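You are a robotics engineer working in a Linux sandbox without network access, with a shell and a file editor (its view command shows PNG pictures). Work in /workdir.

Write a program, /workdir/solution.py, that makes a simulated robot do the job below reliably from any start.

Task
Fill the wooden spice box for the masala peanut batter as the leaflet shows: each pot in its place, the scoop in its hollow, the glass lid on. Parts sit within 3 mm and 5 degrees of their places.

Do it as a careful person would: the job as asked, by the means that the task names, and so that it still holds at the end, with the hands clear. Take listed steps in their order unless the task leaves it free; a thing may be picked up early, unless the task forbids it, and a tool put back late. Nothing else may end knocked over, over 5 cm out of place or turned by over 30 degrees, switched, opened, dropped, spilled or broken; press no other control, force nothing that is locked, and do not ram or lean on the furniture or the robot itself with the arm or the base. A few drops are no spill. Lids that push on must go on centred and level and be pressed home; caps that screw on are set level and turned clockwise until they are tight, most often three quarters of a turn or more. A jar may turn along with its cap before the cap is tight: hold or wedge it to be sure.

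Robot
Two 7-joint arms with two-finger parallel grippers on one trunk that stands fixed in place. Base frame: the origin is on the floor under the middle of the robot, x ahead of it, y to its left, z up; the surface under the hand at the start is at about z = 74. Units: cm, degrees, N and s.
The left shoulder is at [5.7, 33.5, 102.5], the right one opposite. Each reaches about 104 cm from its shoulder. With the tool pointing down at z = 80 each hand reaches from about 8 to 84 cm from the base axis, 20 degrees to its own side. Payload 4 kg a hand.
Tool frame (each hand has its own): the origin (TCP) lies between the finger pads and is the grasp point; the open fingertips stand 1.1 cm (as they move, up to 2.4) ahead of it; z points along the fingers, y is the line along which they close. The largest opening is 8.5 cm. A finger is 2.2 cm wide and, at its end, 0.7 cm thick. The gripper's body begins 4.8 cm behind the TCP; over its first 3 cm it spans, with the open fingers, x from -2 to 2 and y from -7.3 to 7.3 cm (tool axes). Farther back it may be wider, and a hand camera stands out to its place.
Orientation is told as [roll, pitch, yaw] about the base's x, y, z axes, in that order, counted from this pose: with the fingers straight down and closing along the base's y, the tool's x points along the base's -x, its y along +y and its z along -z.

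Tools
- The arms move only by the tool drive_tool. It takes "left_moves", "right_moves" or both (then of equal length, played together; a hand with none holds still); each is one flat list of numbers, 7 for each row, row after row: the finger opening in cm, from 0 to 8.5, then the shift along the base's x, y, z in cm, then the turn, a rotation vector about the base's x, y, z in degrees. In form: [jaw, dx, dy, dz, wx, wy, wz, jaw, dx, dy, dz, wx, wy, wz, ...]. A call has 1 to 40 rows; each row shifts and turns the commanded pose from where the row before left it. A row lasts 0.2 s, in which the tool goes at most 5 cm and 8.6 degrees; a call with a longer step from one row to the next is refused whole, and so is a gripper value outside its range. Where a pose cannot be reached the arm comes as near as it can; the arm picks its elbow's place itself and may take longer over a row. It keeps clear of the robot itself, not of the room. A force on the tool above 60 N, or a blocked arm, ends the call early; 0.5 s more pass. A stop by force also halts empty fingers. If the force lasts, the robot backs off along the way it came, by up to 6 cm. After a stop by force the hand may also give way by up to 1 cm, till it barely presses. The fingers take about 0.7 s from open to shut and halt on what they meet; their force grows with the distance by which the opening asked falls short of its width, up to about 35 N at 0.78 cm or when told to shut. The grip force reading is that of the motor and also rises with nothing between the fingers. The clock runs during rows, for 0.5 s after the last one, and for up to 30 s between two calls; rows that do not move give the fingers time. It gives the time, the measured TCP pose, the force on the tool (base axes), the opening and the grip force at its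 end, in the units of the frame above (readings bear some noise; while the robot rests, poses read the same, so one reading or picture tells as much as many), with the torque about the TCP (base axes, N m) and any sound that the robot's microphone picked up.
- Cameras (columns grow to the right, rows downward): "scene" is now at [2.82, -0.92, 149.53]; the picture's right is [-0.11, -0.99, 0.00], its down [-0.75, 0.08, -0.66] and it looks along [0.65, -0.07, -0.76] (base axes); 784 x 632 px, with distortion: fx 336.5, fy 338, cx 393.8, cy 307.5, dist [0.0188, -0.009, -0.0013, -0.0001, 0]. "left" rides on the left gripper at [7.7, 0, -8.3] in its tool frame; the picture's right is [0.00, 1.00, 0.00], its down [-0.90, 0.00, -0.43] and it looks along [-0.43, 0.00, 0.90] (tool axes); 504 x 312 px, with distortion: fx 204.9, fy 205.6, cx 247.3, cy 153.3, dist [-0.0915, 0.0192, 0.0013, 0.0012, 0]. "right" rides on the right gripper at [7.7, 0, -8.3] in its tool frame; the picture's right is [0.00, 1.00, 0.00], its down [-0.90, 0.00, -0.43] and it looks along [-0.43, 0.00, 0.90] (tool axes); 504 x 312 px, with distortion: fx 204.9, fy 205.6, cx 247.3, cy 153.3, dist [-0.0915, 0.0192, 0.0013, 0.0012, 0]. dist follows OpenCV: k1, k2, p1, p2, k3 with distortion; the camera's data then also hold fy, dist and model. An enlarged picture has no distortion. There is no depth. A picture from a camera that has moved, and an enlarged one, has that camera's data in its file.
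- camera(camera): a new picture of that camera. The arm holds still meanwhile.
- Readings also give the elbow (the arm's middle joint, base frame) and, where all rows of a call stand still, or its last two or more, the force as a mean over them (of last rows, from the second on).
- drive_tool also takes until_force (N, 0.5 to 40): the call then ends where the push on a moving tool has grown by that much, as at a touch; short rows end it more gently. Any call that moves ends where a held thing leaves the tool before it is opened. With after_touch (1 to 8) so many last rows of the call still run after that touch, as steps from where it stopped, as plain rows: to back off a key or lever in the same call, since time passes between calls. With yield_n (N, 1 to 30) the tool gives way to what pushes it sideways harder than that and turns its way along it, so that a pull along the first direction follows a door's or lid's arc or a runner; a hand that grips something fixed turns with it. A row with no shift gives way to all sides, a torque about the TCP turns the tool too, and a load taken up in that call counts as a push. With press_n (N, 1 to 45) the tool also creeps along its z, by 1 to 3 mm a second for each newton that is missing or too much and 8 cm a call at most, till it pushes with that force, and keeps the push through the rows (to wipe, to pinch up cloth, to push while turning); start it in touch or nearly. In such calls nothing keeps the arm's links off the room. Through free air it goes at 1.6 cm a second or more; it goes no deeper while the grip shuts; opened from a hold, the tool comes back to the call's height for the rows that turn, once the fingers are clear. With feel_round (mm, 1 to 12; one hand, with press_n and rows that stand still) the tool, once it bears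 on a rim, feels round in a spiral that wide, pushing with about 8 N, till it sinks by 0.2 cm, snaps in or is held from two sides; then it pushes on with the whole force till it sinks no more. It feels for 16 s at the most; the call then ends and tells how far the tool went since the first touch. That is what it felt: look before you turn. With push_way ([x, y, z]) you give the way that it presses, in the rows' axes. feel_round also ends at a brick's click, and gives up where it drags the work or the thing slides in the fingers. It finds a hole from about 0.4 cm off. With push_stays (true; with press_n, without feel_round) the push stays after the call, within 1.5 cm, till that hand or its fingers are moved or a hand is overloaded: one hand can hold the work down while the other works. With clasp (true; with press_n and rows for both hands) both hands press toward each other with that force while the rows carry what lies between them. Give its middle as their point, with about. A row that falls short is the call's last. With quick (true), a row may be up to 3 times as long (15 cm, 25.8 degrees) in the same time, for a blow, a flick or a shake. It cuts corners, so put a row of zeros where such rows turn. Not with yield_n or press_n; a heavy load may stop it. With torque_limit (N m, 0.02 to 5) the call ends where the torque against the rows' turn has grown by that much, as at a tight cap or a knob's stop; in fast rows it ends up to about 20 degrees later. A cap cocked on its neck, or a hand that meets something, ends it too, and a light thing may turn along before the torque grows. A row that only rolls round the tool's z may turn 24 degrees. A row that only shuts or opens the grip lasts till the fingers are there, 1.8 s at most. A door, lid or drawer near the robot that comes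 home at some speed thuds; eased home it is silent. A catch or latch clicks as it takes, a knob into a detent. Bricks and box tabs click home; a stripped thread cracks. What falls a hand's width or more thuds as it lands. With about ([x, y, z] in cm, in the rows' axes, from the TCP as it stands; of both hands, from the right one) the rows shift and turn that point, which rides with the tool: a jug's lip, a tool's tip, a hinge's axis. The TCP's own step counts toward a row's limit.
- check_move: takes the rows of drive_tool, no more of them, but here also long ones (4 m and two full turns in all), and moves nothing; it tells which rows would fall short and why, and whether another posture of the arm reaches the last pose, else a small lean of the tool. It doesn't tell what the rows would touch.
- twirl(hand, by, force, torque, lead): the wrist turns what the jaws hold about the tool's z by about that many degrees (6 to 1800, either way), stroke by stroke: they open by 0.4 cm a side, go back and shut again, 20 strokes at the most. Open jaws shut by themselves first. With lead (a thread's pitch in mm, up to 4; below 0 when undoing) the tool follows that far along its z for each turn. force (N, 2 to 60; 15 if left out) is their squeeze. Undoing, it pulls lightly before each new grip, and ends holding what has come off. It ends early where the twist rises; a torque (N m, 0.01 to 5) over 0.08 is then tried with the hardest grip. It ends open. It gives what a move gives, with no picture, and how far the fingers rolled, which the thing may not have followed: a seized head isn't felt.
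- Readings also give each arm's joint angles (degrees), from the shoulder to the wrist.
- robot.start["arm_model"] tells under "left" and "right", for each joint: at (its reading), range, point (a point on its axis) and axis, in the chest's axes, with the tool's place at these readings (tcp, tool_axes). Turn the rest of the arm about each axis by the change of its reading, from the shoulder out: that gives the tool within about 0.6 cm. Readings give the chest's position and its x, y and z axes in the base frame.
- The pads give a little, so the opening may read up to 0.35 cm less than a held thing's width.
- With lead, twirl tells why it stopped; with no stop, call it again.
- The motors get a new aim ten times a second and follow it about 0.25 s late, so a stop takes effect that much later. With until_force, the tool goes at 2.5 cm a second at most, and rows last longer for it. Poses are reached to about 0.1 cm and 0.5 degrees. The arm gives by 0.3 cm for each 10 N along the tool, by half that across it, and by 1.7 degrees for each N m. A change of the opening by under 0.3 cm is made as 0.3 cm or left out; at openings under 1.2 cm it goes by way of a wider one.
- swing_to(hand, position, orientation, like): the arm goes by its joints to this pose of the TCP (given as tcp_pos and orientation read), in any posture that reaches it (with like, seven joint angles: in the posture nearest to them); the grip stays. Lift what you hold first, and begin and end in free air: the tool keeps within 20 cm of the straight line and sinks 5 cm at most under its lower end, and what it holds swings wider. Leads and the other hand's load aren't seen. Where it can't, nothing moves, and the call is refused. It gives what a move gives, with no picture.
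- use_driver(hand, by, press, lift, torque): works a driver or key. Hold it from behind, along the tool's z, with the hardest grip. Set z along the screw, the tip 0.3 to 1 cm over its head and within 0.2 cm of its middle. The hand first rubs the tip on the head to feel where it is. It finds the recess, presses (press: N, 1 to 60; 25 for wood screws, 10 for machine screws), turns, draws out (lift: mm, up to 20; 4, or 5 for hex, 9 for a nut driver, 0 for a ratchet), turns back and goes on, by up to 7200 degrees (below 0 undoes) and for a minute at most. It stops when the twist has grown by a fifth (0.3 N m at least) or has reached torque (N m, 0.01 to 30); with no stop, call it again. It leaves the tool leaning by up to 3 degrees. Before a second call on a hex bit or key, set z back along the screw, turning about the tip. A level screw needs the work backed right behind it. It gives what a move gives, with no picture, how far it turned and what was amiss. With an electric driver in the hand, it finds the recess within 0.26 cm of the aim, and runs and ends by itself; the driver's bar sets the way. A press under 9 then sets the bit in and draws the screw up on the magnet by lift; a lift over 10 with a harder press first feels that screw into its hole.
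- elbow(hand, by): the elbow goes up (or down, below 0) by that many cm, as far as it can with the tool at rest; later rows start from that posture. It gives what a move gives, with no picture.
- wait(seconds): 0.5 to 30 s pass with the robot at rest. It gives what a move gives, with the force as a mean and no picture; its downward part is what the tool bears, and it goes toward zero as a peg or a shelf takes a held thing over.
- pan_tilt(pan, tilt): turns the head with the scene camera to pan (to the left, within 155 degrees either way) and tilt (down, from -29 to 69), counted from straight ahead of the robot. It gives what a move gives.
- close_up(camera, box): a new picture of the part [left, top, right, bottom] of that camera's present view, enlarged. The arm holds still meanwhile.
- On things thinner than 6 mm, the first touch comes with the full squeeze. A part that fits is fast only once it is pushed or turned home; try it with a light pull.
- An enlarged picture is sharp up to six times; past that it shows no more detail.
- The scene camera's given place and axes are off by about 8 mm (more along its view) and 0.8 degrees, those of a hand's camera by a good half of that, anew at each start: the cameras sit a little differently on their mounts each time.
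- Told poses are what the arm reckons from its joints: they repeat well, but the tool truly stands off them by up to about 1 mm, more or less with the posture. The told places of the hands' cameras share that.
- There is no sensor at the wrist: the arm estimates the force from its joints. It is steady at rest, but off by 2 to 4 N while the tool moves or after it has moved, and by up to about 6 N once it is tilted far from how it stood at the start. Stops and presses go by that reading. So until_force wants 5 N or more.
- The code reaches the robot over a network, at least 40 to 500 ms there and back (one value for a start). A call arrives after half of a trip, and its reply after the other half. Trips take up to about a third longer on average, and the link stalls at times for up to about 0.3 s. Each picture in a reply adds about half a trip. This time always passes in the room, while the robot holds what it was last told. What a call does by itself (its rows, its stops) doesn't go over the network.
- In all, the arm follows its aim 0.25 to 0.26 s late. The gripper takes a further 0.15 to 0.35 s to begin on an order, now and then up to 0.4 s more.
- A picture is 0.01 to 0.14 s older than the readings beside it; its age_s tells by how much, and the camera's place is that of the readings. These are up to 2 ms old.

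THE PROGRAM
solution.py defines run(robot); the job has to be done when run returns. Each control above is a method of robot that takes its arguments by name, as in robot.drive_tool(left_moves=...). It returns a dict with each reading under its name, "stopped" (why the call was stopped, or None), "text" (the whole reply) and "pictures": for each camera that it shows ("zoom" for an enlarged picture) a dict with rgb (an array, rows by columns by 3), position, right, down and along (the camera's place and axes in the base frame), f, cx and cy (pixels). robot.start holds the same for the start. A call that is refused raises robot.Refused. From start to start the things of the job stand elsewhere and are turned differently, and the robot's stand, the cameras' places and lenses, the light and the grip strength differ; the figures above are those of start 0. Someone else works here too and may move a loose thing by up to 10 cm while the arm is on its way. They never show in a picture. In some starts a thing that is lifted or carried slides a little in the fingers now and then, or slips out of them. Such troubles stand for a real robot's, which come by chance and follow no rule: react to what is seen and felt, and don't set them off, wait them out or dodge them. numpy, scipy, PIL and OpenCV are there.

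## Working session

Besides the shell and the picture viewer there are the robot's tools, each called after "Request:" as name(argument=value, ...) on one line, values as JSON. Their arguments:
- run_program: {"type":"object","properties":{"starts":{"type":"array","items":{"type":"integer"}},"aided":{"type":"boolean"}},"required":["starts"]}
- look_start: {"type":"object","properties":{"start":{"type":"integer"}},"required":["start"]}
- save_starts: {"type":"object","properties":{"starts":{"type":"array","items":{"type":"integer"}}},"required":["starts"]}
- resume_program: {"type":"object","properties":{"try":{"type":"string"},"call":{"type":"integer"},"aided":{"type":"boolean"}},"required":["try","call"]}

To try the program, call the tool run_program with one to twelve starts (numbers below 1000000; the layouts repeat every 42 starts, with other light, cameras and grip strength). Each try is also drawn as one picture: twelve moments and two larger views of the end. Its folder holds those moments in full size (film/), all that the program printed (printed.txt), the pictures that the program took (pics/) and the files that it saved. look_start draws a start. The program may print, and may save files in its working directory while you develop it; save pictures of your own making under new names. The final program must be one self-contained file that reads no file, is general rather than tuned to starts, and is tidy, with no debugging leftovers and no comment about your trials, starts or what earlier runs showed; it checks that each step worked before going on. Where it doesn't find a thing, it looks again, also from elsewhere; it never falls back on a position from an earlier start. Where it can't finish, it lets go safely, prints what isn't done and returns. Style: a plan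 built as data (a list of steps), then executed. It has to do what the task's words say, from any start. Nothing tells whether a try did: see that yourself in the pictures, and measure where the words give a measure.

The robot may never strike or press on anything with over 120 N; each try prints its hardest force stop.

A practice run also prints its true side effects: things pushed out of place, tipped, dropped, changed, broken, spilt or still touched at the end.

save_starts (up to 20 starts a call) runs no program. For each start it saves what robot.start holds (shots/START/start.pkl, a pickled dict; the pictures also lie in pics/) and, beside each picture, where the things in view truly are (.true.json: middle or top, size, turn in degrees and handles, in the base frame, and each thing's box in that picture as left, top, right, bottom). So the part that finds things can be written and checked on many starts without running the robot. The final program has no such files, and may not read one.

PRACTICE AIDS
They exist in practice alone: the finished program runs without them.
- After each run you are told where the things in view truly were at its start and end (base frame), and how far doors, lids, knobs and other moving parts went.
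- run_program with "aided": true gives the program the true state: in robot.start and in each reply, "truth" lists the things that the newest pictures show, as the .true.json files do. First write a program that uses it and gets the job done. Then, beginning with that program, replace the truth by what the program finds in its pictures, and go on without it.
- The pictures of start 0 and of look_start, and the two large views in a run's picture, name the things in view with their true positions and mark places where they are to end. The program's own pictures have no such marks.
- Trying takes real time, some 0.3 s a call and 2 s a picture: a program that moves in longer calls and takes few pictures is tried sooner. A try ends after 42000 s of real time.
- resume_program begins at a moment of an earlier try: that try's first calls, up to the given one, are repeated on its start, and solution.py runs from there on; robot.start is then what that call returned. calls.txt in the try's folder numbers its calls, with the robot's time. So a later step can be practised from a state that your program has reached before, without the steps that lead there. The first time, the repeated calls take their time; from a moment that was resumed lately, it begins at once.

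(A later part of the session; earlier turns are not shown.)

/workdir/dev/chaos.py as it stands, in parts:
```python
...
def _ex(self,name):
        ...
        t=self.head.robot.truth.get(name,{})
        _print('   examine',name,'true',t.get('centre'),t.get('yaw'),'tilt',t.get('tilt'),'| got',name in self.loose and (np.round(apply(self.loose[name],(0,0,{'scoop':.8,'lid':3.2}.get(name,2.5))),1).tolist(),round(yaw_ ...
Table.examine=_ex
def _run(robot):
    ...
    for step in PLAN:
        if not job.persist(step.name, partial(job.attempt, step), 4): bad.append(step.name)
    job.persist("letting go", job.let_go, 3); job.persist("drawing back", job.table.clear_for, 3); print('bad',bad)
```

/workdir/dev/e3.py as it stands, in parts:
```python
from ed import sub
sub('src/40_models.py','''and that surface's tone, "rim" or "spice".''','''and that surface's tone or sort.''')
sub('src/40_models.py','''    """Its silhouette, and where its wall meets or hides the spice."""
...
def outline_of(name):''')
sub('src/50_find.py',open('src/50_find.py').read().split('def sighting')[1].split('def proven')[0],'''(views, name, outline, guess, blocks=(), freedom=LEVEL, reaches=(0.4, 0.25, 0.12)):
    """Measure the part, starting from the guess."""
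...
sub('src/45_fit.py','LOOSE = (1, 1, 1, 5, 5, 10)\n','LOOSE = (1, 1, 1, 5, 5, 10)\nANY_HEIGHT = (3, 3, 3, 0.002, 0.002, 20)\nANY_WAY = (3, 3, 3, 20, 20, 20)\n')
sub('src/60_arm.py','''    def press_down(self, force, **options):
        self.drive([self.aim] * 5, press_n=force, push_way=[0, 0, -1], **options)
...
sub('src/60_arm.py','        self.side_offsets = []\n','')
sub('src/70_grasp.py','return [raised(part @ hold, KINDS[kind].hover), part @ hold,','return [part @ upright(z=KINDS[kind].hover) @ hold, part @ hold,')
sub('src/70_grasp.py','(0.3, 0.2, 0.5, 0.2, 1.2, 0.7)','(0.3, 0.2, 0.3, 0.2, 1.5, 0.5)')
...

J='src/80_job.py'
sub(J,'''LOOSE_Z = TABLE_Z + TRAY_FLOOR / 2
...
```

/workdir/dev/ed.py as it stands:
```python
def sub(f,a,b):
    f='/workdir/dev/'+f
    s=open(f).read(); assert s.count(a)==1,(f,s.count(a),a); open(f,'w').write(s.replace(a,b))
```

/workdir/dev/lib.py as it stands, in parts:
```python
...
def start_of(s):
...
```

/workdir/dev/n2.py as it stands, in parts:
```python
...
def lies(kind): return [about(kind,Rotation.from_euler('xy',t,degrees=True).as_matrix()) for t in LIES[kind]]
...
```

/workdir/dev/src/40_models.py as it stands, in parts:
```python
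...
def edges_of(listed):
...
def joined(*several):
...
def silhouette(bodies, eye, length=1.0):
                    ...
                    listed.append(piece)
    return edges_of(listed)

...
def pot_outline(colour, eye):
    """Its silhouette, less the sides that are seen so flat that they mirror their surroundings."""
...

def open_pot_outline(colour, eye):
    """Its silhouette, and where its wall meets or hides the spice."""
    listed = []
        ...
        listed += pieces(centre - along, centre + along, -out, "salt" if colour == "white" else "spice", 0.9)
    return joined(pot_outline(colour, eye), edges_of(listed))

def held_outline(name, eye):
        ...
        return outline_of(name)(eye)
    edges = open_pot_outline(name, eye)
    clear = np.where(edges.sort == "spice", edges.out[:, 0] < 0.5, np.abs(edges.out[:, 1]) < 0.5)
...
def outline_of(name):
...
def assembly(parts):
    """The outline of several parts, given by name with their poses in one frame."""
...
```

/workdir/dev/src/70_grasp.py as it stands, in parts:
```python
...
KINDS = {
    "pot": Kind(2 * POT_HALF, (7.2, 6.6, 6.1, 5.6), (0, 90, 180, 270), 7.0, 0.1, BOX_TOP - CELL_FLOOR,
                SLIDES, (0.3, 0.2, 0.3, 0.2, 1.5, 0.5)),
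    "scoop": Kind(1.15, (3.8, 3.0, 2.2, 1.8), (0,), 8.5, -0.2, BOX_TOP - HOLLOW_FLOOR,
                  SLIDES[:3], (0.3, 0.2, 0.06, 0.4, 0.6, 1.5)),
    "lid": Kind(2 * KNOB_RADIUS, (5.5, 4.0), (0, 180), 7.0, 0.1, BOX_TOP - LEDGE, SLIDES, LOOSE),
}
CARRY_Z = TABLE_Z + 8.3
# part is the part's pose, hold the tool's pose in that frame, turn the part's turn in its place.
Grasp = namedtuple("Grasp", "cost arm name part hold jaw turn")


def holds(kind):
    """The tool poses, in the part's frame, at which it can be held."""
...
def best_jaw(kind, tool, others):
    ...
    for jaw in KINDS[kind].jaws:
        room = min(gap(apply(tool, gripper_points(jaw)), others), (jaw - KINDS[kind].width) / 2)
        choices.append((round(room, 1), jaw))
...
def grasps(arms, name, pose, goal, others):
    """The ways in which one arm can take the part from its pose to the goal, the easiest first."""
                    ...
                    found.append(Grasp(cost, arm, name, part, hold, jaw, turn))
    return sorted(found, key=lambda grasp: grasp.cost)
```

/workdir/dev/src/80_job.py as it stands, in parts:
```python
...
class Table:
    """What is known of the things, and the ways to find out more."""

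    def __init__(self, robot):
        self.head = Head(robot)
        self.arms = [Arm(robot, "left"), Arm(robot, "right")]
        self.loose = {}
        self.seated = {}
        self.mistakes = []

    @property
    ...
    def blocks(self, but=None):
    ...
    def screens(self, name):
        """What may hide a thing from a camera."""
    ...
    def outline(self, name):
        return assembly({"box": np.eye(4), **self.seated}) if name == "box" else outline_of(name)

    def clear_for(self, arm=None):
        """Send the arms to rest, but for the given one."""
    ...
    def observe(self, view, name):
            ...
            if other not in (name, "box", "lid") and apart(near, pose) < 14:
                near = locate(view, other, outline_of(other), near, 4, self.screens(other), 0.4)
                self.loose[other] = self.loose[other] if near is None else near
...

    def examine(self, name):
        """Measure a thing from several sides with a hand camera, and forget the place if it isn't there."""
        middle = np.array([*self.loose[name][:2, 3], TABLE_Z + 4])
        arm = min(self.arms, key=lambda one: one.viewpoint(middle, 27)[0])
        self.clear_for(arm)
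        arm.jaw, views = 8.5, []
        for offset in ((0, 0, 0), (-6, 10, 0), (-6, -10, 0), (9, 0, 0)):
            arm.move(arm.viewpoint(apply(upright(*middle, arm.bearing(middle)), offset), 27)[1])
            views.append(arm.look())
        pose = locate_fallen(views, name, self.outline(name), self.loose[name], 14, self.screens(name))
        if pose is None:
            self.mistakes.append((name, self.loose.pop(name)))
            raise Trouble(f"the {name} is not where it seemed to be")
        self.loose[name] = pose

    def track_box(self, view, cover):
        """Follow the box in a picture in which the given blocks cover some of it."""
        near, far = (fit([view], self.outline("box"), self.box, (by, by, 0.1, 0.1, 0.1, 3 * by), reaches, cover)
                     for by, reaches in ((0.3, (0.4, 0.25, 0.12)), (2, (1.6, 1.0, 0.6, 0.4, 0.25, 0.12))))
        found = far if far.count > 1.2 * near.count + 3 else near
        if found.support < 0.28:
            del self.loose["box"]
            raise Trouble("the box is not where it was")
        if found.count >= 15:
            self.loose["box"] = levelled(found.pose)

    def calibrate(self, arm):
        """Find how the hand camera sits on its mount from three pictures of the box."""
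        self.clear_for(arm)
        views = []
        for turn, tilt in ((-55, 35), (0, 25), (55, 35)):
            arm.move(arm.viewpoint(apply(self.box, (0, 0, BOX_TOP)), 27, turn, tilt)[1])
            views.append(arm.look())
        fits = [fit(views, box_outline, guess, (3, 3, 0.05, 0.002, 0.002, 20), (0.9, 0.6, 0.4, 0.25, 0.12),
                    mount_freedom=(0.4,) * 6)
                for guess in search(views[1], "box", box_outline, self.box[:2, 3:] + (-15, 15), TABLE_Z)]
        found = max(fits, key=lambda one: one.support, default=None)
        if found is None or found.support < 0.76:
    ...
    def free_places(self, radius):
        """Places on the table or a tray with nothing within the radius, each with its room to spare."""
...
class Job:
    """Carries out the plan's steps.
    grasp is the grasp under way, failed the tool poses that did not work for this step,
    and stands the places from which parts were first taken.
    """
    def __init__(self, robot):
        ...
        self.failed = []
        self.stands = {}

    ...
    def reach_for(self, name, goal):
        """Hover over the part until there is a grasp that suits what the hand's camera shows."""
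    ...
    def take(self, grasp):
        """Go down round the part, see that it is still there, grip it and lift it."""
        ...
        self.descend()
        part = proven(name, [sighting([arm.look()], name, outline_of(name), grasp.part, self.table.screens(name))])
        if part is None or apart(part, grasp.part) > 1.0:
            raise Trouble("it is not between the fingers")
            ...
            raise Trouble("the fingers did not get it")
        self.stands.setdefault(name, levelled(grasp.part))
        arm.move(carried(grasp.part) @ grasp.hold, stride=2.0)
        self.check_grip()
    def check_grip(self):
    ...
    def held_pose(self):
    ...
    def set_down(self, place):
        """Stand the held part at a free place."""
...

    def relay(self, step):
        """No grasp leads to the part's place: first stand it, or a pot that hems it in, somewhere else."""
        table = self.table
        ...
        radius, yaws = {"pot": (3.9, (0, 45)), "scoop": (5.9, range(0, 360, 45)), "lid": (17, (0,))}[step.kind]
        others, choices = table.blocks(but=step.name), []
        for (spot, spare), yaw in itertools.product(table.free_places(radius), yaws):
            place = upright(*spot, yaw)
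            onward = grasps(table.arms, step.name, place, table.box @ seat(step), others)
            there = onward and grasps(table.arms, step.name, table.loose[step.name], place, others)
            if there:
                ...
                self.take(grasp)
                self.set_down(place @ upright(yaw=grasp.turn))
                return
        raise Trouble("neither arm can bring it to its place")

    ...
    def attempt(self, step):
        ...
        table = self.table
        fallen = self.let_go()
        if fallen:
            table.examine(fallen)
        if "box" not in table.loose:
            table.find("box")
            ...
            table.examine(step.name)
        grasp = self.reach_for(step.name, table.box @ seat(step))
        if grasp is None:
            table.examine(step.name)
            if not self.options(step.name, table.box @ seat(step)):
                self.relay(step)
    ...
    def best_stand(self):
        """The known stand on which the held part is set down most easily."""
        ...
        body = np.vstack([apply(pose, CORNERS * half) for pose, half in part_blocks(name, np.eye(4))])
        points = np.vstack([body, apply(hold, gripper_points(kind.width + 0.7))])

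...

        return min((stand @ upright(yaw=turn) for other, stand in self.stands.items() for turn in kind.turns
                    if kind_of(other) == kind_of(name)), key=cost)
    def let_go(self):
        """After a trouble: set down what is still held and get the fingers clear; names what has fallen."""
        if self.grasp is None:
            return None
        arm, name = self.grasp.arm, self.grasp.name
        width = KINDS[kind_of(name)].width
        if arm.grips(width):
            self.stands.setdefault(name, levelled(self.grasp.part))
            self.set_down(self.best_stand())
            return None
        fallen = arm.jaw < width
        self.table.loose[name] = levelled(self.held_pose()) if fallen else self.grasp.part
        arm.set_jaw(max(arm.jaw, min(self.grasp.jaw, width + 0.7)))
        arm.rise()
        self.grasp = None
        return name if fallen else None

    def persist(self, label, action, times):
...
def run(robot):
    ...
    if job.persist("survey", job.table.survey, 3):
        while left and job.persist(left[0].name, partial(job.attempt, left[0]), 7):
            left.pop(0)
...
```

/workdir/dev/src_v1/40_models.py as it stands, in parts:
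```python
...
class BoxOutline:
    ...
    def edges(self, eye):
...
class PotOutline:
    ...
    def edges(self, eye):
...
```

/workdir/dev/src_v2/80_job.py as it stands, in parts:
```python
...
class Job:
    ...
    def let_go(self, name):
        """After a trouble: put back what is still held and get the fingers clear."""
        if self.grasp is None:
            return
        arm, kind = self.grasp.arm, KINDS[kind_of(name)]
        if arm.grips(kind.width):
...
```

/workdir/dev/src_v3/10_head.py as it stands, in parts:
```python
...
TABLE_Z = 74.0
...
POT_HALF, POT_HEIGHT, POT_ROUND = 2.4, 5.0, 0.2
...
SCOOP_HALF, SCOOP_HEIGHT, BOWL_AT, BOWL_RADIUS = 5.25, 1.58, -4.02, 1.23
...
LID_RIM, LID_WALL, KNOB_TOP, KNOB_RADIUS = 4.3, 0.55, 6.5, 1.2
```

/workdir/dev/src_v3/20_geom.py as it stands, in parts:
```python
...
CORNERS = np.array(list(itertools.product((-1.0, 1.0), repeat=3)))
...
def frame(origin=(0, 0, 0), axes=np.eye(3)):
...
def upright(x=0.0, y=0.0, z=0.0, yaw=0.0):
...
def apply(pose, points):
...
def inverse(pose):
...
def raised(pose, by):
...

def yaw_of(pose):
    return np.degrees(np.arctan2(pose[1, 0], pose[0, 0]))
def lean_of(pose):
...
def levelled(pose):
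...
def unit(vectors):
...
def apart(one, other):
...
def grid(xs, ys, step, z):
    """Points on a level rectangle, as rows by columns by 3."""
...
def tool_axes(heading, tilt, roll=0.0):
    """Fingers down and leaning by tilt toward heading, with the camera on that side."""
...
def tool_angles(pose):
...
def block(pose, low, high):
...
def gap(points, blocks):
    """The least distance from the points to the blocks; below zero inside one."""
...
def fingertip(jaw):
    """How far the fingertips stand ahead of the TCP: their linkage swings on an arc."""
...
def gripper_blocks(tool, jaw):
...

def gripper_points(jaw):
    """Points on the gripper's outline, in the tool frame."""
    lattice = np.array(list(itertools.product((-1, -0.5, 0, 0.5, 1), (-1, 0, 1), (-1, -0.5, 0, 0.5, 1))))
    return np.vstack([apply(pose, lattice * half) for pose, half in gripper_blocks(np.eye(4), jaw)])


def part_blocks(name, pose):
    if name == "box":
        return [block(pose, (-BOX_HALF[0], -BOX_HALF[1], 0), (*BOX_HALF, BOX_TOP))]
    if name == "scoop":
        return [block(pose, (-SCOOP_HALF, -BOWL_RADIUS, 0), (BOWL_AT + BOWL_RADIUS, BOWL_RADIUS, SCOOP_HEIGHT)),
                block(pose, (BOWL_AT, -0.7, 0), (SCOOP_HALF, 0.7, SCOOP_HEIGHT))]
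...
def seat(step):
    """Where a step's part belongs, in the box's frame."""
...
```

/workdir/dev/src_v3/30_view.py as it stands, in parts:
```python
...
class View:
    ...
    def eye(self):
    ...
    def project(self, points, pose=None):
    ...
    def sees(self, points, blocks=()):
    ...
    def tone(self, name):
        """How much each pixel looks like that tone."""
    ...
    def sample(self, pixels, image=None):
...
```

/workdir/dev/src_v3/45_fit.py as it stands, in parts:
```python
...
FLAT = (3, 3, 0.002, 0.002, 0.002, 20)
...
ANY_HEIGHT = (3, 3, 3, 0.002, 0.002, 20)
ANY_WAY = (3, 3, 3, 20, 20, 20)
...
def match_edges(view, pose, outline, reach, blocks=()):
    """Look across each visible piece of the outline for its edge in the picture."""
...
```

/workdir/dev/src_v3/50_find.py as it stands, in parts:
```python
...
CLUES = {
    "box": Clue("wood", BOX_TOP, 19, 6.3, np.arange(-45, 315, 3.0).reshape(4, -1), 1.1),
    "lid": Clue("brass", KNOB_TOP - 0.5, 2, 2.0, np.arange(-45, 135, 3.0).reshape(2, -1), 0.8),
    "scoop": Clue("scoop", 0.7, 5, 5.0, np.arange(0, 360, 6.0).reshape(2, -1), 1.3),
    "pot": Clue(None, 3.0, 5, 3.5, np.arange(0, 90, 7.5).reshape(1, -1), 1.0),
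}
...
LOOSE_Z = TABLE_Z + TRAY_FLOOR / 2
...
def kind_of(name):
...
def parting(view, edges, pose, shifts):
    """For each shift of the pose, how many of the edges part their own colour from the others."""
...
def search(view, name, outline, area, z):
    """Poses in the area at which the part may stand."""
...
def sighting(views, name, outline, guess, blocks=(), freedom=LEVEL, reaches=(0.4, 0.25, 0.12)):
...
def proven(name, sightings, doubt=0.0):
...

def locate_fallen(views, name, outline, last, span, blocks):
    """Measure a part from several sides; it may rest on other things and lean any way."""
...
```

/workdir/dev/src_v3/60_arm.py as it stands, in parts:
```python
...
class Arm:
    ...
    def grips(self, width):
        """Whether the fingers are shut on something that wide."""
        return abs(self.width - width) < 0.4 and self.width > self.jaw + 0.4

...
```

```bash
cd /workdir/dev; python - <<'E'
from ed import sub
# geometry: the whole hand
sub('src/20_geom.py','''def gripper_points(jaw):
    """Points on the gripper's outline, in the tool frame."""
    lattice = np.array(list(itertools.product((-1, -0.5, 0, 0.5, 1), (-1, 0, 1), (-1, -0.5, 0, 0.5, 1))))
    return np.vstack([apply(pose, lattice * half) for pose, half in gripper_blocks(np.eye(4), jaw)])
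''','''def hand_blocks(jaw):
    """The gripper with its camera, in the tool frame."""
    return gripper_blocks(np.eye(4), jaw) + [block(np.eye(4), (4, -5, -12), (10.5, 5, -7.3))]


def hand_points(jaw):
    lattice = np.array(list(itertools.product((-1, -0.5, 0, 0.5, 1), (-1, 0, 1), (-1, -0.5, 0, 0.5, 1))))
    return np.vstack([apply(pose, lattice * half) for pose, half in hand_blocks(jaw)])
''')
sub('src/70_grasp.py','gripper_points(jaw)','hand_points(jaw)')
sub('src/80_job.py','gripper_points(kind.width + 0.7)','hand_points(kind.width + 0.7)')
sub('src/40_models.py','''def open_pot_outline(colour, eye):
    """Its silhouette, and where its wall meets or hides the spice."""''','''def spice_outline(colour, eye):
    """Where a pot's wall meets or hides the spice."""''')
sub('src/40_models.py','return joined(pot_outline(colour, eye), edges_of(listed))','return edges_of(listed)')
sub('src/40_models.py','edges = open_pot_outline(name, eye)','edges = joined(pot_outline(name, eye), spice_outline(name, eye))')
s=open('src/50_find.py').read()
s=s[:s.index('def locate_fallen')].rstrip('\n')+'\n\n\n'
open('src/50_find.py','w').write(s)
open('src/55_fallen.py','w').write('''# ---------------------------------------------------------------- measuring a part that has fallen

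def turned(height, angles):
    """Poses turned by rolls, pitches and yaws about a point at that height."""
    return [frame((0, 0, height), axes) @ frame((0, 0, -height))
            for axes in Rotation.from_euler("xyz", list(angles), degrees=True).as_matrix()]


# The ways in which a part can rest, as its pose in the frame that it would have if it stood upright there.
LIES = {
    "pot": turned(POT_HEIGHT / 2, [(0, 0, 0), (90, 0, 0), (-90, 0, 0), (0, 90, 0), (0, -90, 0), (180, 0, 0)]),
    "scoop": turned(SCOOP_HEIGHT / 2, [(0, 0, 0), (90, 0, 0), (-90, 0, 0), (180, 0, 0)]),
    "lid": [np.eye(4)],
}
# The ways in which it may lean on other things.
LEANS = {
    "pot": turned(POT_HEIGHT / 2, itertools.product(range(-45, 45, 15), range(-45, 46, 15), range(-45, 45, 15))),
    "scoop": turned(SCOOP_HEIGHT / 2, itertools.product(range(-45, 91, 45), range(-30, 31, 10), (-8, 0, 8, 180))),
    "lid": turned(KNOB_TOP, itertools.product(range(-16, 17, 8), range(-16, 17, 8), range(-12, 13, 4))),
}


def label_signs(view, colour, pose):
    """The label runs round the upper part of a pot's walls."""
    total = 0.0
    for side in (0, 90, 180, 270):
        wall = pose @ upright(yaw=side)
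        band = apply(wall, grid((3.5, 4.3), (-1.3, 1.3), 0.1, POT_HALF)[..., ::-1])
        facing, pixels = unit(view.eye - band.mean((0, 1))) @ wall[:3, 0], view.project(band)
        if facing > 0.3 and view.sees(band[::13, 4]).all() and view.sample(pixels, view.tone(colour)).mean() > 0.15:
            light = np.log(view.sample(pixels).mean(2) + 20)
            total += facing * (min(np.abs(light[2:] - light[:-2]).mean(), 0.25) - 0.03) / 0.06
    return total


def top_signs(view, name, pose):
    """How well a picture bears out that the part's top is where the pose has it; below zero it speaks against it."""
    facing = unit(view.eye - apply(pose, (0, 0, CLUES[kind_of(name)].height))) @ pose[:3, 2]
    if name == "lid":
        return 0.0
    if name == "scoop":
        spots = [(BOWL_AT, 0, SCOOP_HEIGHT)] + [(x, 0, SCOOP_HEIGHT / 2) for x in range(-2, 5)]
        bowl, *handle = view.sample(view.project(apply(pose, spots))[None])[0, :, 0] + 10
        return (facing > 0.5) * np.clip(np.log(np.median(handle) / bowl) / 0.25 - 1, -1, 1)
    spice = match_edges(view, pose, partial(spice_outline, name), 0.2)
    return label_signs(view, name, pose) + (facing > 0.5) * (len(spice.points) - spice.tried / 2) / 16


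def locate_roughly(view, name, last, blocks):
    """The likeliest level pose of a part that has come down near the last one, on the table or on other things."""
    seen = [sighting([view], name, outline_of(name), guess, blocks, FLAT) for z in (0, 2.6, 5.2)
            for guess in search(view, name, outline_of(name), around(last, 14), LOOSE_Z + z)]
    return max(seen, key=lambda one: one.merit).pose if seen else None


def locate_fallen(views, name, rough, blocks):
    """Measure a part from several sides; it may lean any way and lie on any side."""
    kind, outline = kind_of(name), outline_of(name)
    measure = partial(sighting, views, name, outline, blocks=blocks, freedom=ANY_WAY, reaches=(0.6, 0.4, 0.25, 0.12))
    ray = rough[:3, 3] - views[0].eye
    level = max((measure(frame(ray * by / ray[2]) @ rough, freedom=ANY_HEIGHT, reaches=(1.2, 0.8, 0.5, 0.25, 0.12))
                 for by in (-2.6, -1.3, 0, 1.3, 2.6)), key=lambda one: one.merit)
    shifts = np.array(list(itertools.product(range(-2, 3), repeat=3))) * (0.35, 0.35, 0.6)
    guesses = []
    for pose in (level.pose @ lean for lean in LEANS[kind]):
        outlines = [outline(apply(inverse(pose), view.eye)) for view in views]
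        scores = sum(parting(view, edges, pose, shifts) / len(edges.sort) for view, edges in zip(views, outlines))
        guesses.append((scores.max(), frame(shifts[scores.argmax()]) @ pose))
    guesses.sort(key=lambda guess: -guess[0])
    leaning = max([level] + [measure(pose) for _, pose in guesses[:8]], key=lambda one: one.merit)
    best = max((measure(leaning.pose @ lie) for lie in LIES[kind]),
               key=lambda one: one.merit + 0.2 * sum(top_signs(view, name, one.pose) for view in views))
    return proven(name, [best], -0.15)


''')
sub('src/70_grasp.py','''    return sorted(found, key=lambda grasp: grasp.cost)
''','''    return sorted(found, key=lambda grasp: grasp.cost)


def meetings(giver, taker, name, part):
    """The ways to pass on a part, given in the giver's tool frame, the easiest first.

    Each is the giver's pose and the hold by which the taker gets the part from its top.
    """
    kind = KINDS[kind_of(name)]
    hand, points = hand_blocks(kind.width + 1.3), hand_points(kind.jaws[0])
    tops = [upright(SECOND_GRIP * (name == "scoop"), yaw=turn) @ hold
            for turn, hold in itertools.product(kind.turns, holds(kind_of(name))) if tool_angles(hold)[1] < 36]
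    tops = [hold for hold in tops
            if min(gap(apply(backed(part @ hold, by), points), hand) for by in (0, 2.5, 5)) > 0.4]

    def cost(arm, pose):
        _, tilt, roll = tool_angles(pose)
        clear = pose[1, 2] * arm.sign < -0.3 and pose[2, 2] < 0.1 and apply(pose, points)[:, 2].min() > CARRY_Z + 1
        return max(arm.strain(pose), arm.strain(backed(pose, 10))) if clear and tilt < 76 and abs(roll) < 95 else 9

    found = []
    for angles in itertools.product(range(0, 360, 20), range(-15, 76, 15), range(-90, 91, 15)):
        pose = frame(MEETING, tool_axes(*angles))
        giving = cost(giver, pose)
        for hold in tops if giving < 0.8 else ():
            taking = cost(taker, pose @ part @ hold)
            if taking < 0.8:
                found.append((giving ** 2 + taking ** 2 + ((tool_angles(hold)[1] - 18) / 60) ** 2, pose, hold))
    return [way[1:] for way in sorted(found, key=lambda way: way[0])]
''')
sub('src/70_grasp.py','''CARRY_Z = TABLE_Z + 8.3
''','''CARRY_Z = TABLE_Z + 8.3
# Where the hands meet to pass on a part, and how far down the scoop's handle the second one grips it.
MEETING, SECOND_GRIP = (60, 0, 93), 4.0
''')
sub('src/20_geom.py','''def yaw_of(pose):''','''def backed(tool, by):
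    return tool @ frame((0, 0, -by))


def yaw_of(pose):''')
E
cat > n3.py <<'E'
from lib import *
import time
class R: pass
r=R(); r.start,_=start_of(0); arms=[Arm(r,'left'),Arm(r,'right')]
for name in('red','scoop'):
    kind=kind_of(name)
    for li,lie in enumerate(LIES[kind]):
        for hold in [h for h in holds(kind) if round(tool_angles(h)[1]) in (0,20,45)]:
            out=[]
            for g,t in (arms,arms[::-1]):
                t0=time.time(); part=inverse(hold)@lie; M=meetings(g,t,name,part)
                if M: p,h=M[0]; q=p@part@h; out.append(f'{len(M)} g{tool_angles(p).round()} {g.strain(p):.1f} t{tool_angles(q).round()} {t.strain(q):.1f} h{tool_angles(h).round()}')
                else: out.append('-')
            print(name,li,tool_angles(hold).round(),' | '.join(out),'%.1fs'%(time.time()-t0))
E
python n3.py
```

```text
red 0 [ 0. -0.  0.] - | - 0.2s
red 0 [ 0. 20.  0.] - | - 0.2s
red 0 [ 0. 45.  0.] - | - 0.2s
red 1 [ 0. -0.  0.] 248 g[  0. -15. -60.] 0.0 t[73. 48. 23.] 0.0 h[90. 20.  0.] | 68 g[180. -15. -60.] 0.3 t[ 85. -19. -16.] 0.0 h[-90.  10.   0.] 0.3s
red 1 [ 0. 20.  0.] 281 g[  0. -15. -60.] 0.0 t[50. 39. 32.] 0.0 h[90. 20.  0.] | 59 g[180. -15. -60.] 0.3 t[ 65. -12. -25.] 0.0 h[-90.  10.   0.] 0.3s
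red 1 [ 0. 45.  0.] 242 g[  0. -15. -60.] 0.0 t[27. 26. 36.] 0.0 h[90. 20.  0.] | 38 g[180. -15. -60.] 0.3 t[ 41.  -5. -32.] 0.0 h[-90.   5.   0.] 0.3s
red 2 [ 0. -0.  0.] 68 g[180. -15.  60.] 0.3 t[-85. -19.  16.] 0.0 h[90. 10.  0.] | 249 g[  0. -15.  60.] 0.0 t[-73.  48. -23.] 0.0 h[-90.  20.   0.] 0.4s
red 2 [ 0. 20.  0.] 59 g[180. -15.  60.] 0.3 t[-65. -12.  25.] 0.0 h[90. 10.  0.] | 276 g[  0. -15.  60.] 0.0 t[-50.  39. -32.] 0.0 h[-90.  20.   0.] 0.4s
red 2 [ 0. 45.  0.] 38 g[180. -15.  60.] 0.3 t[-41.  -5.  32.] 0.0 h[90.  5.  0.] | 240 g[  0. -15.  60.] 0.0 t[-27.  26. -36.] 0.0 h[-90.  20.   0.] 0.3s
red 3 [ 0. -0.  0.] 382 g[-80.  45. -15.] 0.0 t[-15.   4.  43.] 0.0 h[90. 20.  0.] | 378 g[60. 30.  0.] 0.0 t[-13.  10. -62.] 0.0 h[-90.  20.   0.] 0.5s
red 3 [ 0. 20.  0.] 575 g[-80.  30.   0.] 0.0 t[-80. -60.   0.] 0.0 h[ 0. 20.  0.] | 568 g[40. 45. 45.] 0.0 t[  2. -18. -48.] 0.0 h[-90.  20.   0.] 0.6s
red 3 [ 0. 45.  0.] 658 g[-80.  45.   0.] 0.0 t[-80. -70.   0.] 0.0 h[ 0. 20.  0.] | 658 g[80. 45.  0.] 0.0 t[ 80. -70.  -0.] 0.0 h[ 0. 20.  0.] 0.6s
red 4 [ 0. -0.  0.] 38 g[ 60. -15. -15.] 0.0 t[178.  -7. -70.] 0.3 h[90. 25.  0.] | 38 g[-60. -15.  15.] 0.0 t[-178.   -7.   70.] 0.3 h[-90.  25.   0.] 0.3s
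red 4 [ 0. 20.  0.] 25 g[ 60. -15. -30.] 0.3 t[171. -19. -48.] 0.4 h[90. 15.  0.] | 24 g[-60. -15.  30.] 0.3 t[-171.  -19.   48.] 0.4 h[-90.  15.   0.] 0.4s
red 4 [ 0. 45.  0.] - | - 0.2s
red 5 [ 0. -0.  0.] 169 g[-20.  60. -75.] 0.3 t[-151.  -57.  -63.] 0.1 h[180.  25.   0.] | 172 g[20. 60. 75.] 0.3 t[151. -57.  63.] 0.1 h[180.  25.   0.] 0.4s
red 5 [ 0. 20.  0.] 70 g[  0. -15. -75.] 0.2 t[-144.  -58.  -38.] 0.3 h[-90.  35.   0.] | 70 g[  0. -15.  75.] 0.2 t[144. -58.  38.] 0.3 h[90. 35.  0.] 0.4s
red 5 [ 0. 45.  0.] 19 g[160. -15.  75.] 0.4 t[-36. -50.  34.] 0.0 h[90. 35.  0.] | 20 g[-160.  -15.  -75.] 0.4 t[ 36. -50. -34.] 0.0 h[-90.  35.   0.] 0.4s
scoop 0 [ 0. -0.  0.] - | - 0.2s
scoop 0 [ 0. 20.  0.] - | - 0.2s
scoop 0 [180.  -0.   0.] - | - 0.2s
scoop 0 [180.  20.   0.] - | - 0.2s
scoop 1 [ 0. -0.  0.] 102 g[  0. -15. -45.] 0.0 t[ -4. -11.  44.] 0.0 h[0. 5. 0.] | 42 g[180. -15. -60.] 0.3 t[ -0.  15. -30.] 0.0 h[180.  -0.   0.] 0.2s
scoop 1 [ 0. 20.  0.] 149 g[  0. -15. -60.] 0.0 t[-27.  -6.  22.] 0.0 h[ 0. 20.  0.] | 54 g[180. -15. -60.] 0.3 t[-19.  24. -24.] 0.0 h[180.  -0.   0.] 0.3s
scoop 1 [180.  -0.   0.] 12 g[180. -15.  60.] 0.3 t[-3. 19. 31.] 0.0 h[0. 5. 0.] | 162 g[  0. -15.  45.] 0.0 t[ 14.  -1. -43.] 0.0 h[180.  20.   0.] 0.3s
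scoop 1 [180.  20.   0.] 4 g[140. -15.  30.] 0.7 t[169. -19. -48.] 0.4 h[180.  20.   0.] | 83 g[  0. -15.  45.] 0.0 t[ 29. -12. -35.] 0.0 h[180.  20.   0.] 0.2s
scoop 2 [ 0. -0.  0.] 44 g[180. -15.  60.] 0.3 t[-0. 15. 30.] 0.0 h[180.  -0.   0.] | 102 g[  0. -15.  45.] 0.0 t[  4. -11. -44.] 0.0 h[0. 5. 0.] 0.3s
scoop 2 [ 0. 20.  0.] 57 g[180. -15.  60.] 0.3 t[19. 24. 24.] 0.0 h[180.  -0.   0.] | 150 g[  0. -15.  45.] 0.0 t[ 29. -12. -35.] 0.0 h[ 0. 20.  0.] 0.3s
scoop 2 [180.  -0.   0.] 161 g[  0. -15. -60.] 0.0 t[-10.   2.  29.] 0.0 h[180.  20.   0.] | 12 g[180. -15. -60.] 0.3 t[  3.  19. -31.] 0.0 h[0. 5. 0.] 0.2s
scoop 2 [180.  20.   0.] 83 g[  0. -15. -60.] 0.0 t[-27.  -6.  22.] 0.0 h[180.  20.   0.] | 4 g[-140.  -15.  -30.] 0.7 t[-169.  -19.   48.] 0.4 h[180.  20.   0.] 0.2s
scoop 3 [ 0. -0.  0.] 169 g[-20.  60. -75.] 0.3 t[-160.  -59.  -70.] 0.2 h[180.  20.   0.] | 168 g[20. 60. 75.] 0.3 t[160. -59.  70.] 0.2 h[180.  20.   0.] 0.3s
scoop 3 [ 0. 20.  0.] 69 g[-20.  60. -75.] 0.3 t[-170.  -60.  -78.] 0.3 h[180.  35.   0.] | 67 g[20. 60. 75.] 0.3 t[170. -60.  78.] 0.3 h[180.  35.   0.] 0.3s
scoop 3 [180.  -0.   0.] 54 g[-20.  75. -75.] 0.5 t[-117.  -56.  -27.] 0.0 h[ 0. 35.  0.] | 54 g[20. 75. 75.] 0.5 t[117. -56.  27.] 0.0 h[ 0. 35.  0.] 0.3s
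scoop 3 [180.  20.   0.] 36 g[  0.  15. -90.] 0.5 t[-175.  -15.  -89.] 0.3 h[ 0. 25.  0.] | 36 g[ 0. 15. 90.] 0.5 t[175. -15.  89.] 0.3 h[ 0. 25.  0.] 0.3s/workdir/dev/src/70_grasp.py:103: UserWarning: Gimbal lock detected. Setting third angle to zero since it is not possible to uniquely determine all angles.
  taking = cost(taker, pose @ part @ hold)
```

```bash
cd /workdir/dev; python - <<'E'
from ed import sub
sub('src/20_geom.py','''    """The gripper with its camera, in the tool frame."""
    return gripper_blocks(np.eye(4), jaw) + [block(np.eye(4), (4, -5, -12), (10.5, 5, -7.3))]
''','''    """The gripper with its inner links and its camera, in the tool frame."""
    tool, side = np.eye(4), jaw / 2
    return gripper_blocks(tool, jaw) + [block(tool, (-2, -side - 1, -6), (2, side + 1, fingertip(jaw) - 5.2)),
                                        block(tool, (4, -5, -12), (10.5, 5, -7.3))]
''')
sub('src/70_grasp.py','''        _, tilt, roll = tool_angles(pose)
        clear = pose[1, 2] * arm.sign < -0.3 and pose[2, 2] < 0.1 and apply(pose, points)[:, 2].min() > CARRY_Z + 1
        return max(arm.strain(pose), arm.strain(backed(pose, 10))) if clear and tilt < 76 and abs(roll) < 95 else 9
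''','''        from_own_side, from_above, camera_up = pose[1, 2] * arm.sign < -0.3, pose[2, 2] < 0.1, -0.3 < pose[2, 0] < 0.95
        return max(arm.strain(pose), arm.strain(backed(pose, 10))) if from_own_side and from_above and camera_up else 9
''')
sub('src/70_grasp.py','range(-15, 76, 15)','range(-15, 61, 15)')
sub('src/70_grasp.py','''    hand, points = hand_blocks(kind.width + 1.3), hand_points(kind.jaws[0])
    tops = [upright(SECOND_GRIP * (name == "scoop"), yaw=turn) @ hold
            for turn, hold in itertools.product(kind.turns, holds(kind_of(name))) if tool_angles(hold)[1] < 36]
    tops = [hold for hold in tops
            if min(gap(apply(backed(part @ hold, by), points), hand) for by in (0, 2.5, 5)) > 0.4]
''','''    jaw = kind.width + 1.5
    hand, points = hand_blocks(jaw), hand_points(jaw)
    tops = [upright(SECOND_GRIP * (name == "scoop"), yaw=turn) @ hold
            for turn, hold in itertools.product(kind.turns, holds(kind_of(name))) if tool_angles(hold)[1] < 36]
    tops = [hold for hold in tops if all(
        min(gap(apply(tool, points), hand), gap(apply(inverse(tool), points), hand)) > 0.35
        for tool in (backed(part @ hold, by) for by in (0, 2.5, 5)))]
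''')
E
python n3.py
```

```text
red 0 [ 0. -0.  0.] - | - 0.1s
red 0 [ 0. 20.  0.] - | - 0.1s
red 0 [ 0. 45.  0.] - | - 0.1s
red 1 [ 0. -0.  0.] 131 g[  0. -15. -60.] 0.0 t[73. 48. 23.] 0.0 h[90. 20.  0.] | 49 g[180. -15. -75.] 0.4 t[-98.  29.  17.] 0.0 h[90. 15.  0.] 0.2s
red 1 [ 0. 20.  0.] 164 g[  0. -15. -60.] 0.0 t[50. 39. 32.] 0.0 h[90. 20.  0.] | 42 g[180. -15. -60.] 0.3 t[ 65. -12. -25.] 0.0 h[-90.  10.   0.] 0.2s
red 1 [ 0. 45.  0.] 179 g[  0. -15. -60.] 0.0 t[27. 26. 36.] 0.0 h[90. 20.  0.] | 33 g[180. -15. -60.] 0.3 t[ 41.  -5. -32.] 0.0 h[-90.   5.   0.] 0.2s
red 2 [ 0. -0.  0.] 49 g[180. -15.  75.] 0.4 t[ 98.  29. -17.] 0.0 h[-90.  15.   0.] | 132 g[  0. -15.  60.] 0.0 t[-73.  48. -23.] 0.0 h[-90.  20.   0.] 0.2s
red 2 [ 0. 20.  0.] 42 g[180. -15.  60.] 0.3 t[-65. -12.  25.] 0.0 h[90. 10.  0.] | 162 g[  0. -15.  60.] 0.0 t[-50.  39. -32.] 0.0 h[-90.  20.   0.] 0.2s
red 2 [ 0. 45.  0.] 33 g[180. -15.  60.] 0.3 t[-41.  -5.  32.] 0.0 h[90.  5.  0.] | 177 g[  0. -15.  60.] 0.0 t[-27.  26. -36.] 0.0 h[-90.  20.   0.] 0.2s
red 3 [ 0. -0.  0.] 276 g[-80.  45. -15.] 0.0 t[-15.   4.  43.] 0.0 h[90. 20.  0.] | 273 g[60. 30.  0.] 0.0 t[-13.  10. -62.] 0.0 h[-90.  20.   0.] 0.3s
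red 3 [ 0. 20.  0.] 315 g[-60.  45. -30.] 0.0 t[-10. -10.  56.] 0.0 h[90. 20.  0.] | 312 g[60. 45. 15.] 0.0 t[ -1.  -1. -62.] 0.0 h[-90.  20.   0.] 0.3s
red 3 [ 0. 45.  0.] 243 g[-40.  45. -30.] 0.0 t[  2. -17.  77.] 0.2 h[90. 25.  0.] | 244 g[40. 45. 30.] 0.1 t[ -2. -17. -77.] 0.2 h[-90.  25.   0.] 0.3s
red 4 [ 0. -0.  0.] 23 g[ 60. -15. -15.] 0.0 t[178.  -7. -70.] 0.3 h[90. 25.  0.] | 23 g[-60. -15.  15.] 0.0 t[-178.   -7.   70.] 0.3 h[-90.  25.   0.] 0.2s
red 4 [ 0. 20.  0.] 15 g[ 60. -15. -15.] 0.0 t[162.  -9. -53.] 0.5 h[90. 10.  0.] | 14 g[-60. -15.  15.] 0.0 t[-162.   -9.   53.] 0.5 h[-90.  10.   0.] 0.2s
red 4 [ 0. 45.  0.] - | - 0.1s
red 5 [ 0. -0.  0.] 47 g[  0.  -0. -90.] 0.5 t[ 0. -0. 90.] 0.4 h[ 0. -0.  0.] | 49 g[ 0. -0. 90.] 0.5 t[  0.  -0. -90.] 0.4 h[ 0. -0.  0.] 0.2s
red 5 [ 0. 20.  0.] 34 g[  0.  15. -90.] 0.5 t[-180.  -15.  -90.] 0.4 h[180.  20.   0.] | 34 g[ 0. 15. 90.] 0.5 t[180. -15.  90.] 0.4 h[180.  20.   0.] 0.2s
red 5 [ 0. 45.  0.] 9 g[  0. -15. -90.] 0.5 t[170.  15. -87.] 0.6 h[180.  35.   0.] | 9 g[  0. -15.  90.] 0.5 t[-170.   15.   87.] 0.6 h[180.  35.   0.] 0.2s
scoop 0 [ 0. -0.  0.] - | - 0.1s
scoop 0 [ 0. 20.  0.] - | - 0.1s
scoop 0 [180.  -0.   0.] - | - 0.1s
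scoop 0 [180.  20.   0.] - | - 0.1s
scoop 1 [ 0. -0.  0.] 69 g[  0. -15. -45.] 0.0 t[ -4. -11.  44.] 0.0 h[0. 5. 0.] | 41 g[180. -15. -60.] 0.3 t[ -0.  15. -30.] 0.0 h[180.  -0.   0.] 0.1s
scoop 1 [ 0. 20.  0.] 148 g[  0. -15. -60.] 0.0 t[-27.  -6.  22.] 0.0 h[ 0. 20.  0.] | 47 g[180. -15. -60.] 0.3 t[-19.  24. -24.] 0.0 h[180.  -0.   0.] 0.2s
scoop 1 [180.  -0.   0.] 12 g[180. -15.  60.] 0.3 t[-3. 19. 31.] 0.0 h[0. 5. 0.] | 160 g[  0. -15.  45.] 0.0 t[ 14.  -1. -43.] 0.0 h[180.  20.   0.] 0.2s
scoop 1 [180.  20.   0.] 1 g[140. -15.  30.] 0.7 t[173. -16. -47.] 0.6 h[180.  25.   0.] | 71 g[  0. -15.  45.] 0.0 t[ 29. -12. -35.] 0.0 h[180.  20.   0.] 0.1s
scoop 2 [ 0. -0.  0.] 43 g[180. -15.  60.] 0.3 t[-0. 15. 30.] 0.0 h[180.  -0.   0.] | 69 g[  0. -15.  45.] 0.0 t[  4. -11. -44.] 0.0 h[0. 5. 0.] 0.2s
scoop 2 [ 0. 20.  0.] 50 g[180. -15.  60.] 0.3 t[19. 24. 24.] 0.0 h[180.  -0.   0.] | 149 g[  0. -15.  45.] 0.0 t[ 29. -12. -35.] 0.0 h[ 0. 20.  0.] 0.2s
scoop 2 [180.  -0.   0.] 159 g[  0. -15. -60.] 0.0 t[-10.   2.  29.] 0.0 h[180.  20.   0.] | 12 g[180. -15. -60.] 0.3 t[  3.  19. -31.] 0.0 h[0. 5. 0.] 0.1s
scoop 2 [180.  20.   0.] 71 g[  0. -15. -60.] 0.0 t[-27.  -6.  22.] 0.0 h[180.  20.   0.] | 1 g[-140.  -15.  -30.] 0.7 t[-173.  -16.   47.] 0.6 h[180.  25.   0.] 0.1s
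scoop 3 [ 0. -0.  0.] 48 g[180. -15.  90.] 0.5 t[-175.  -15.  -89.] 0.3 h[0. 5. 0.] | 48 g[180. -15. -90.] 0.5 t[175. -15.  89.] 0.3 h[0. 5. 0.] 0.2s
scoop 3 [ 0. 20.  0.] 35 g[180. -15.  90.] 0.5 t[ 0. 15. 90.] 0.3 h[180.  20.   0.] | 33 g[180. -15. -90.] 0.5 t[  0.  15. -90.] 0.3 h[180.  20.   0.] 0.1s
scoop 3 [180.  -0.   0.] 48 g[  0.  15. -90.] 0.5 t[-175.  -15.  -89.] 0.3 h[0. 5. 0.] | 48 g[ 0. 15. 90.] 0.5 t[175. -15.  89.] 0.3 h[0. 5. 0.] 0.1s
scoop 3 [180.  20.   0.] 36 g[  0.  15. -90.] 0.5 t[-175.  -15.  -89.] 0.3 h[ 0. 25.  0.] | 36 g[ 0. 15. 90.] 0.5 t[175. -15.  89.] 0.3 h[ 0. 25.  0.] 0.1s
```

```bash
cd /workdir/dev; python - <<'E'
from ed import sub
f='src/80_job.py'
sub(f,'''    """What is known of the things, and the ways to find out more."""
''','''    """What is known of the things, and the ways to find out more.

    loose has poses in the base frame and seated poses in the box's. A part that has toppled
    is in lies too; its loose pose is then the one it would have if it stood upright there.
    """
''')
sub(f,'''        self.seated = {}
''','''        self.seated = {}
        self.lies = {}
''')
sub(f,'''        return assembly({"box": np.eye(4), **self.seated}) if name == "box" else outline_of(name)
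''','''        if name == "box":
            return assembly({"box": np.eye(4), **self.seated})
        return assembly({name: self.lies[name]}) if name in self.lies else outline_of(name)
''')
sub(f,'near = locate(view, other, outline_of(other), near, 4,','near = locate(view, other, self.outline(other), near, 4,')
s=open(f).read()
a=s.index('    def examine(self, name):'); b=s.index('    def track_box')
s=s[:a]+'''    def examine(self, name):
        """Measure a part from several sides with a hand camera, and forget the place if it isn't there."""
        last, views = self.loose[name], []
        middle = np.array([*last[:2, 3], TABLE_Z + 4])
        arm = min(self.arms, key=lambda one: one.viewpoint(middle, 30)[0])
        self.clear_for(arm)
        arm.jaw = 8.5
        arm.move(arm.viewpoint(middle, 30)[1])
        first = arm.look()
        pose = locate_roughly(first, name, last, self.screens(name))
        if pose is not None:
            middle = np.array([*pose[:2, 3], TABLE_Z + 4])
            distance, half = {"pot": (22, 5.5), "scoop": (22, 7.5), "lid": (30, 30)}[kind_of(name)]
            for back, aside, tilt in ((0, 0, 10), (3, 11, 25), (10, 0, 25), (3, -11, 25)):
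                target = apply(upright(*middle, arm.bearing(middle)), (-back, aside, 0))
                arm.move(arm.viewpoint(target, distance, tilt=tilt)[1])
                views.append(arm.look(middle + CORNERS * (half, half, 2)))
            pose = locate_fallen(views, name, pose, first.eye, self.screens(name))
        if pose is None:
            self.mistakes.append((name, self.loose.pop(name)))
            raise Trouble(f"the {name} is not where it seemed to be")
        self.note(name, pose)

    def note(self, name, pose):
        """Keep a part's pose. One that is wedged between two ways of resting counts as in the one easier to take."""
        def cost(lie):
            rest = pose @ inverse(lie)
            found = lean_of(rest) < 60 and grasps(self.arms, name, rest, upright(60, 0, LOOSE_Z), self.blocks(but=name))
            return (found[0].cost if found else 9) + lean_of(rest) / 30 + 2 * (lean_of(lie) > 1)

        lie = min(LIES[kind_of(name)], key=cost)
        self.loose[name] = pose @ inverse(lie)
        self.lies.pop(name, None)
        if lean_of(lie) > 1:
            self.lies[name] = lie

'''+s[b:]
open(f,'w').write(s)
sub('src/55_fallen.py','''def locate_fallen(views, name, rough, blocks):
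    """Measure a part from several sides; it may lean any way and lie on any side."""''','''def locate_fallen(views, name, rough, eye, blocks):
    """Measure a part that was roughly seen from the eye; it may lean any way and lie on any side."""''')
sub('src/55_fallen.py','ray = rough[:3, 3] - views[0].eye','ray = rough[:3, 3] - eye')
sub(f,'''        part = proven(name, [sighting([arm.look()], name, outline_of(name), grasp.part, self.table.screens(name))])
''','''        seen = sighting([arm.look()], name, self.table.outline(name), grasp.part, self.table.screens(name))
        part = proven(name, [seen])
''')
sub(f,'''        self.stands.setdefault(name, levelled(grasp.part))
''','''        self.stands.append((name, levelled(grasp.part)))
''')
sub(f,'self.stands = {}','self.stands = []')
sub(f,'and stands the places from which parts were first taken.','and stands the places at which a part was taken or could be set down.')
sub(f,'for other, stand in self.stands.items() for turn','for other, stand in self.stands for turn')
sub(f,'''            self.stands.setdefault(name, levelled(self.grasp.part))
            self.set_down(self.best_stand())
            return None
        fallen = arm.jaw < width
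        self.table.loose[name] = levelled(self.held_pose()) if fallen else self.grasp.part
        arm.set_jaw(max(arm.jaw, min(self.grasp.jaw, width + 0.7)))
        arm.rise()
        self.grasp = None
        return name if fallen else None
''','''            self.set_down(self.best_stand())
        else:
            self.table.loose[name] = levelled(self.held_pose()) if arm.jaw < width else self.grasp.part
            arm.set_jaw(max(arm.jaw, min(self.grasp.jaw, width + 0.7)))
            arm.rise()
            self.grasp = None
''')
sub(f,'''get the fingers clear; names what has fallen."""
        if self.grasp is None:
            return None
''','''get the fingers clear."""
        if self.grasp is None:
            return
''')
sub(f,'''        fallen = self.let_go()
        if fallen:
            table.examine(fallen)
''','''        if self.grasp:
            name = self.grasp.name
            self.let_go()
            table.examine(name)
''')
sub(f,'''        grasp = self.reach_for(step.name, table.box @ seat(step))
        if grasp is None:
            table.examine(step.name)
''','''        if step.name in table.lies:
            self.relay(step)
            table.examine(step.name)
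            if step.name in table.lies:
                raise Trouble("it is not upright yet")
        grasp = self.reach_for(step.name, table.box @ seat(step))
        if grasp is None:
            table.examine(step.name)
''')
sub(f,'''        others, choices = table.blocks(but=step.name), []
        for (spot, spare), yaw in itertools.product(table.free_places(radius), yaws):
            place = upright(*spot, yaw)
''','''        others, choices = table.blocks(but=step.name), []
        for (spot, spare), yaw in itertools.product(table.free_places(radius), yaws):
            place = upright(*spot, yaw)
            self.stands.append((step.name, place))
''')
sub(f,'''                self.set_down(place @ upright(yaw=grasp.turn))
                return
''','''                passed_on = step.name in table.lies and self.hand_over()
                self.set_down(self.best_stand() if passed_on else place @ upright(yaw=grasp.turn))
                return
''')
sub(f,'''    def relay(self, step):
''','''    def hand_over(self):
        """Pass a toppled part to the other hand, which takes it by its top; says whether there was a way."""
        giver, name, width = self.grasp.arm, self.grasp.name, KINDS[kind_of(self.grasp.name)].width
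        taker = next(arm for arm in self.table.arms if arm is not giver)
        part, high = inverse(self.grasp.hold) @ self.table.lies[name], raised(giver.aim, MEETING[2] - giver.aim[2, 3])
        for pose, hold in meetings(giver, taker, name, part)[:20]:
            tool = pose @ part @ hold
            if giver.can_follow([high, pose, backed(pose, 10)]) and taker.can_follow([backed(tool, 10), tool]):
                break
        else:
            return False
        giver.move(high, pose, stride=3.0)
        taker.jaw = width + 1.5
        taker.move(backed(tool, 10))
        self.check_grip()
        if not taker.feel(tool) or apart(taker.pose, tool) < 0.6:
            taker.set_jaw(width - 1.0)
        empty = giver if taker.grips(width) else taker
        if empty is giver:
            self.grasp = self.grasp._replace(arm=taker, hold=hold)
            del self.table.lies[name]
        empty.set_jaw(width + 1.5)
        empty.move(backed(empty.aim, 10), stride=1.5)
        empty.move(empty.rest)
        self.check_grip()
        return empty is giver

    def relay(self, step):
''')
sub('src/60_arm.py','return abs(self.width - width) < 0.4 and','return -0.4 < self.width - width < 0.55 and')
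sub(f,'partial(job.attempt, left[0]), 7)','partial(job.attempt, left[0]), 8)')
E
sed -i 's/partial(job.attempt, step), 4)/partial(job.attempt, step), 5)/' chaos.py
python - <<'E'
s=open('/workdir/dev/chaos.py').read()
s=s.replace("""name in self.loose and (np.round(apply(self.loose[name],(0,0,{'scoop':.8,'lid':3.2}.get(name,2.5))),1).tolist(),round(yaw_of(self.loose[name])),round(lean_of(self.loose[name]))))""",
"""name in self.loose and (np.round(apply(self.loose[name],(0,0,{'scoop':.8,'lid':3.2}.get(name,2.5))),1).tolist(),round(yaw_of(self.loose[name])),round(lean_of(self.loose[name]@self.lies.get(name,np.eye(4)))),name in self.lies))""")
s+='''
_ho=Job.hand_over
def _hand_over(self):
    r=_ho(self); print('   hand over',r); return r
Job.hand_over=_hand_over
'''
open('/workdir/dev/chaos.py','w').write(s)
E
./build.sh chaos.py
```

```text
1679 ../solution.py
```

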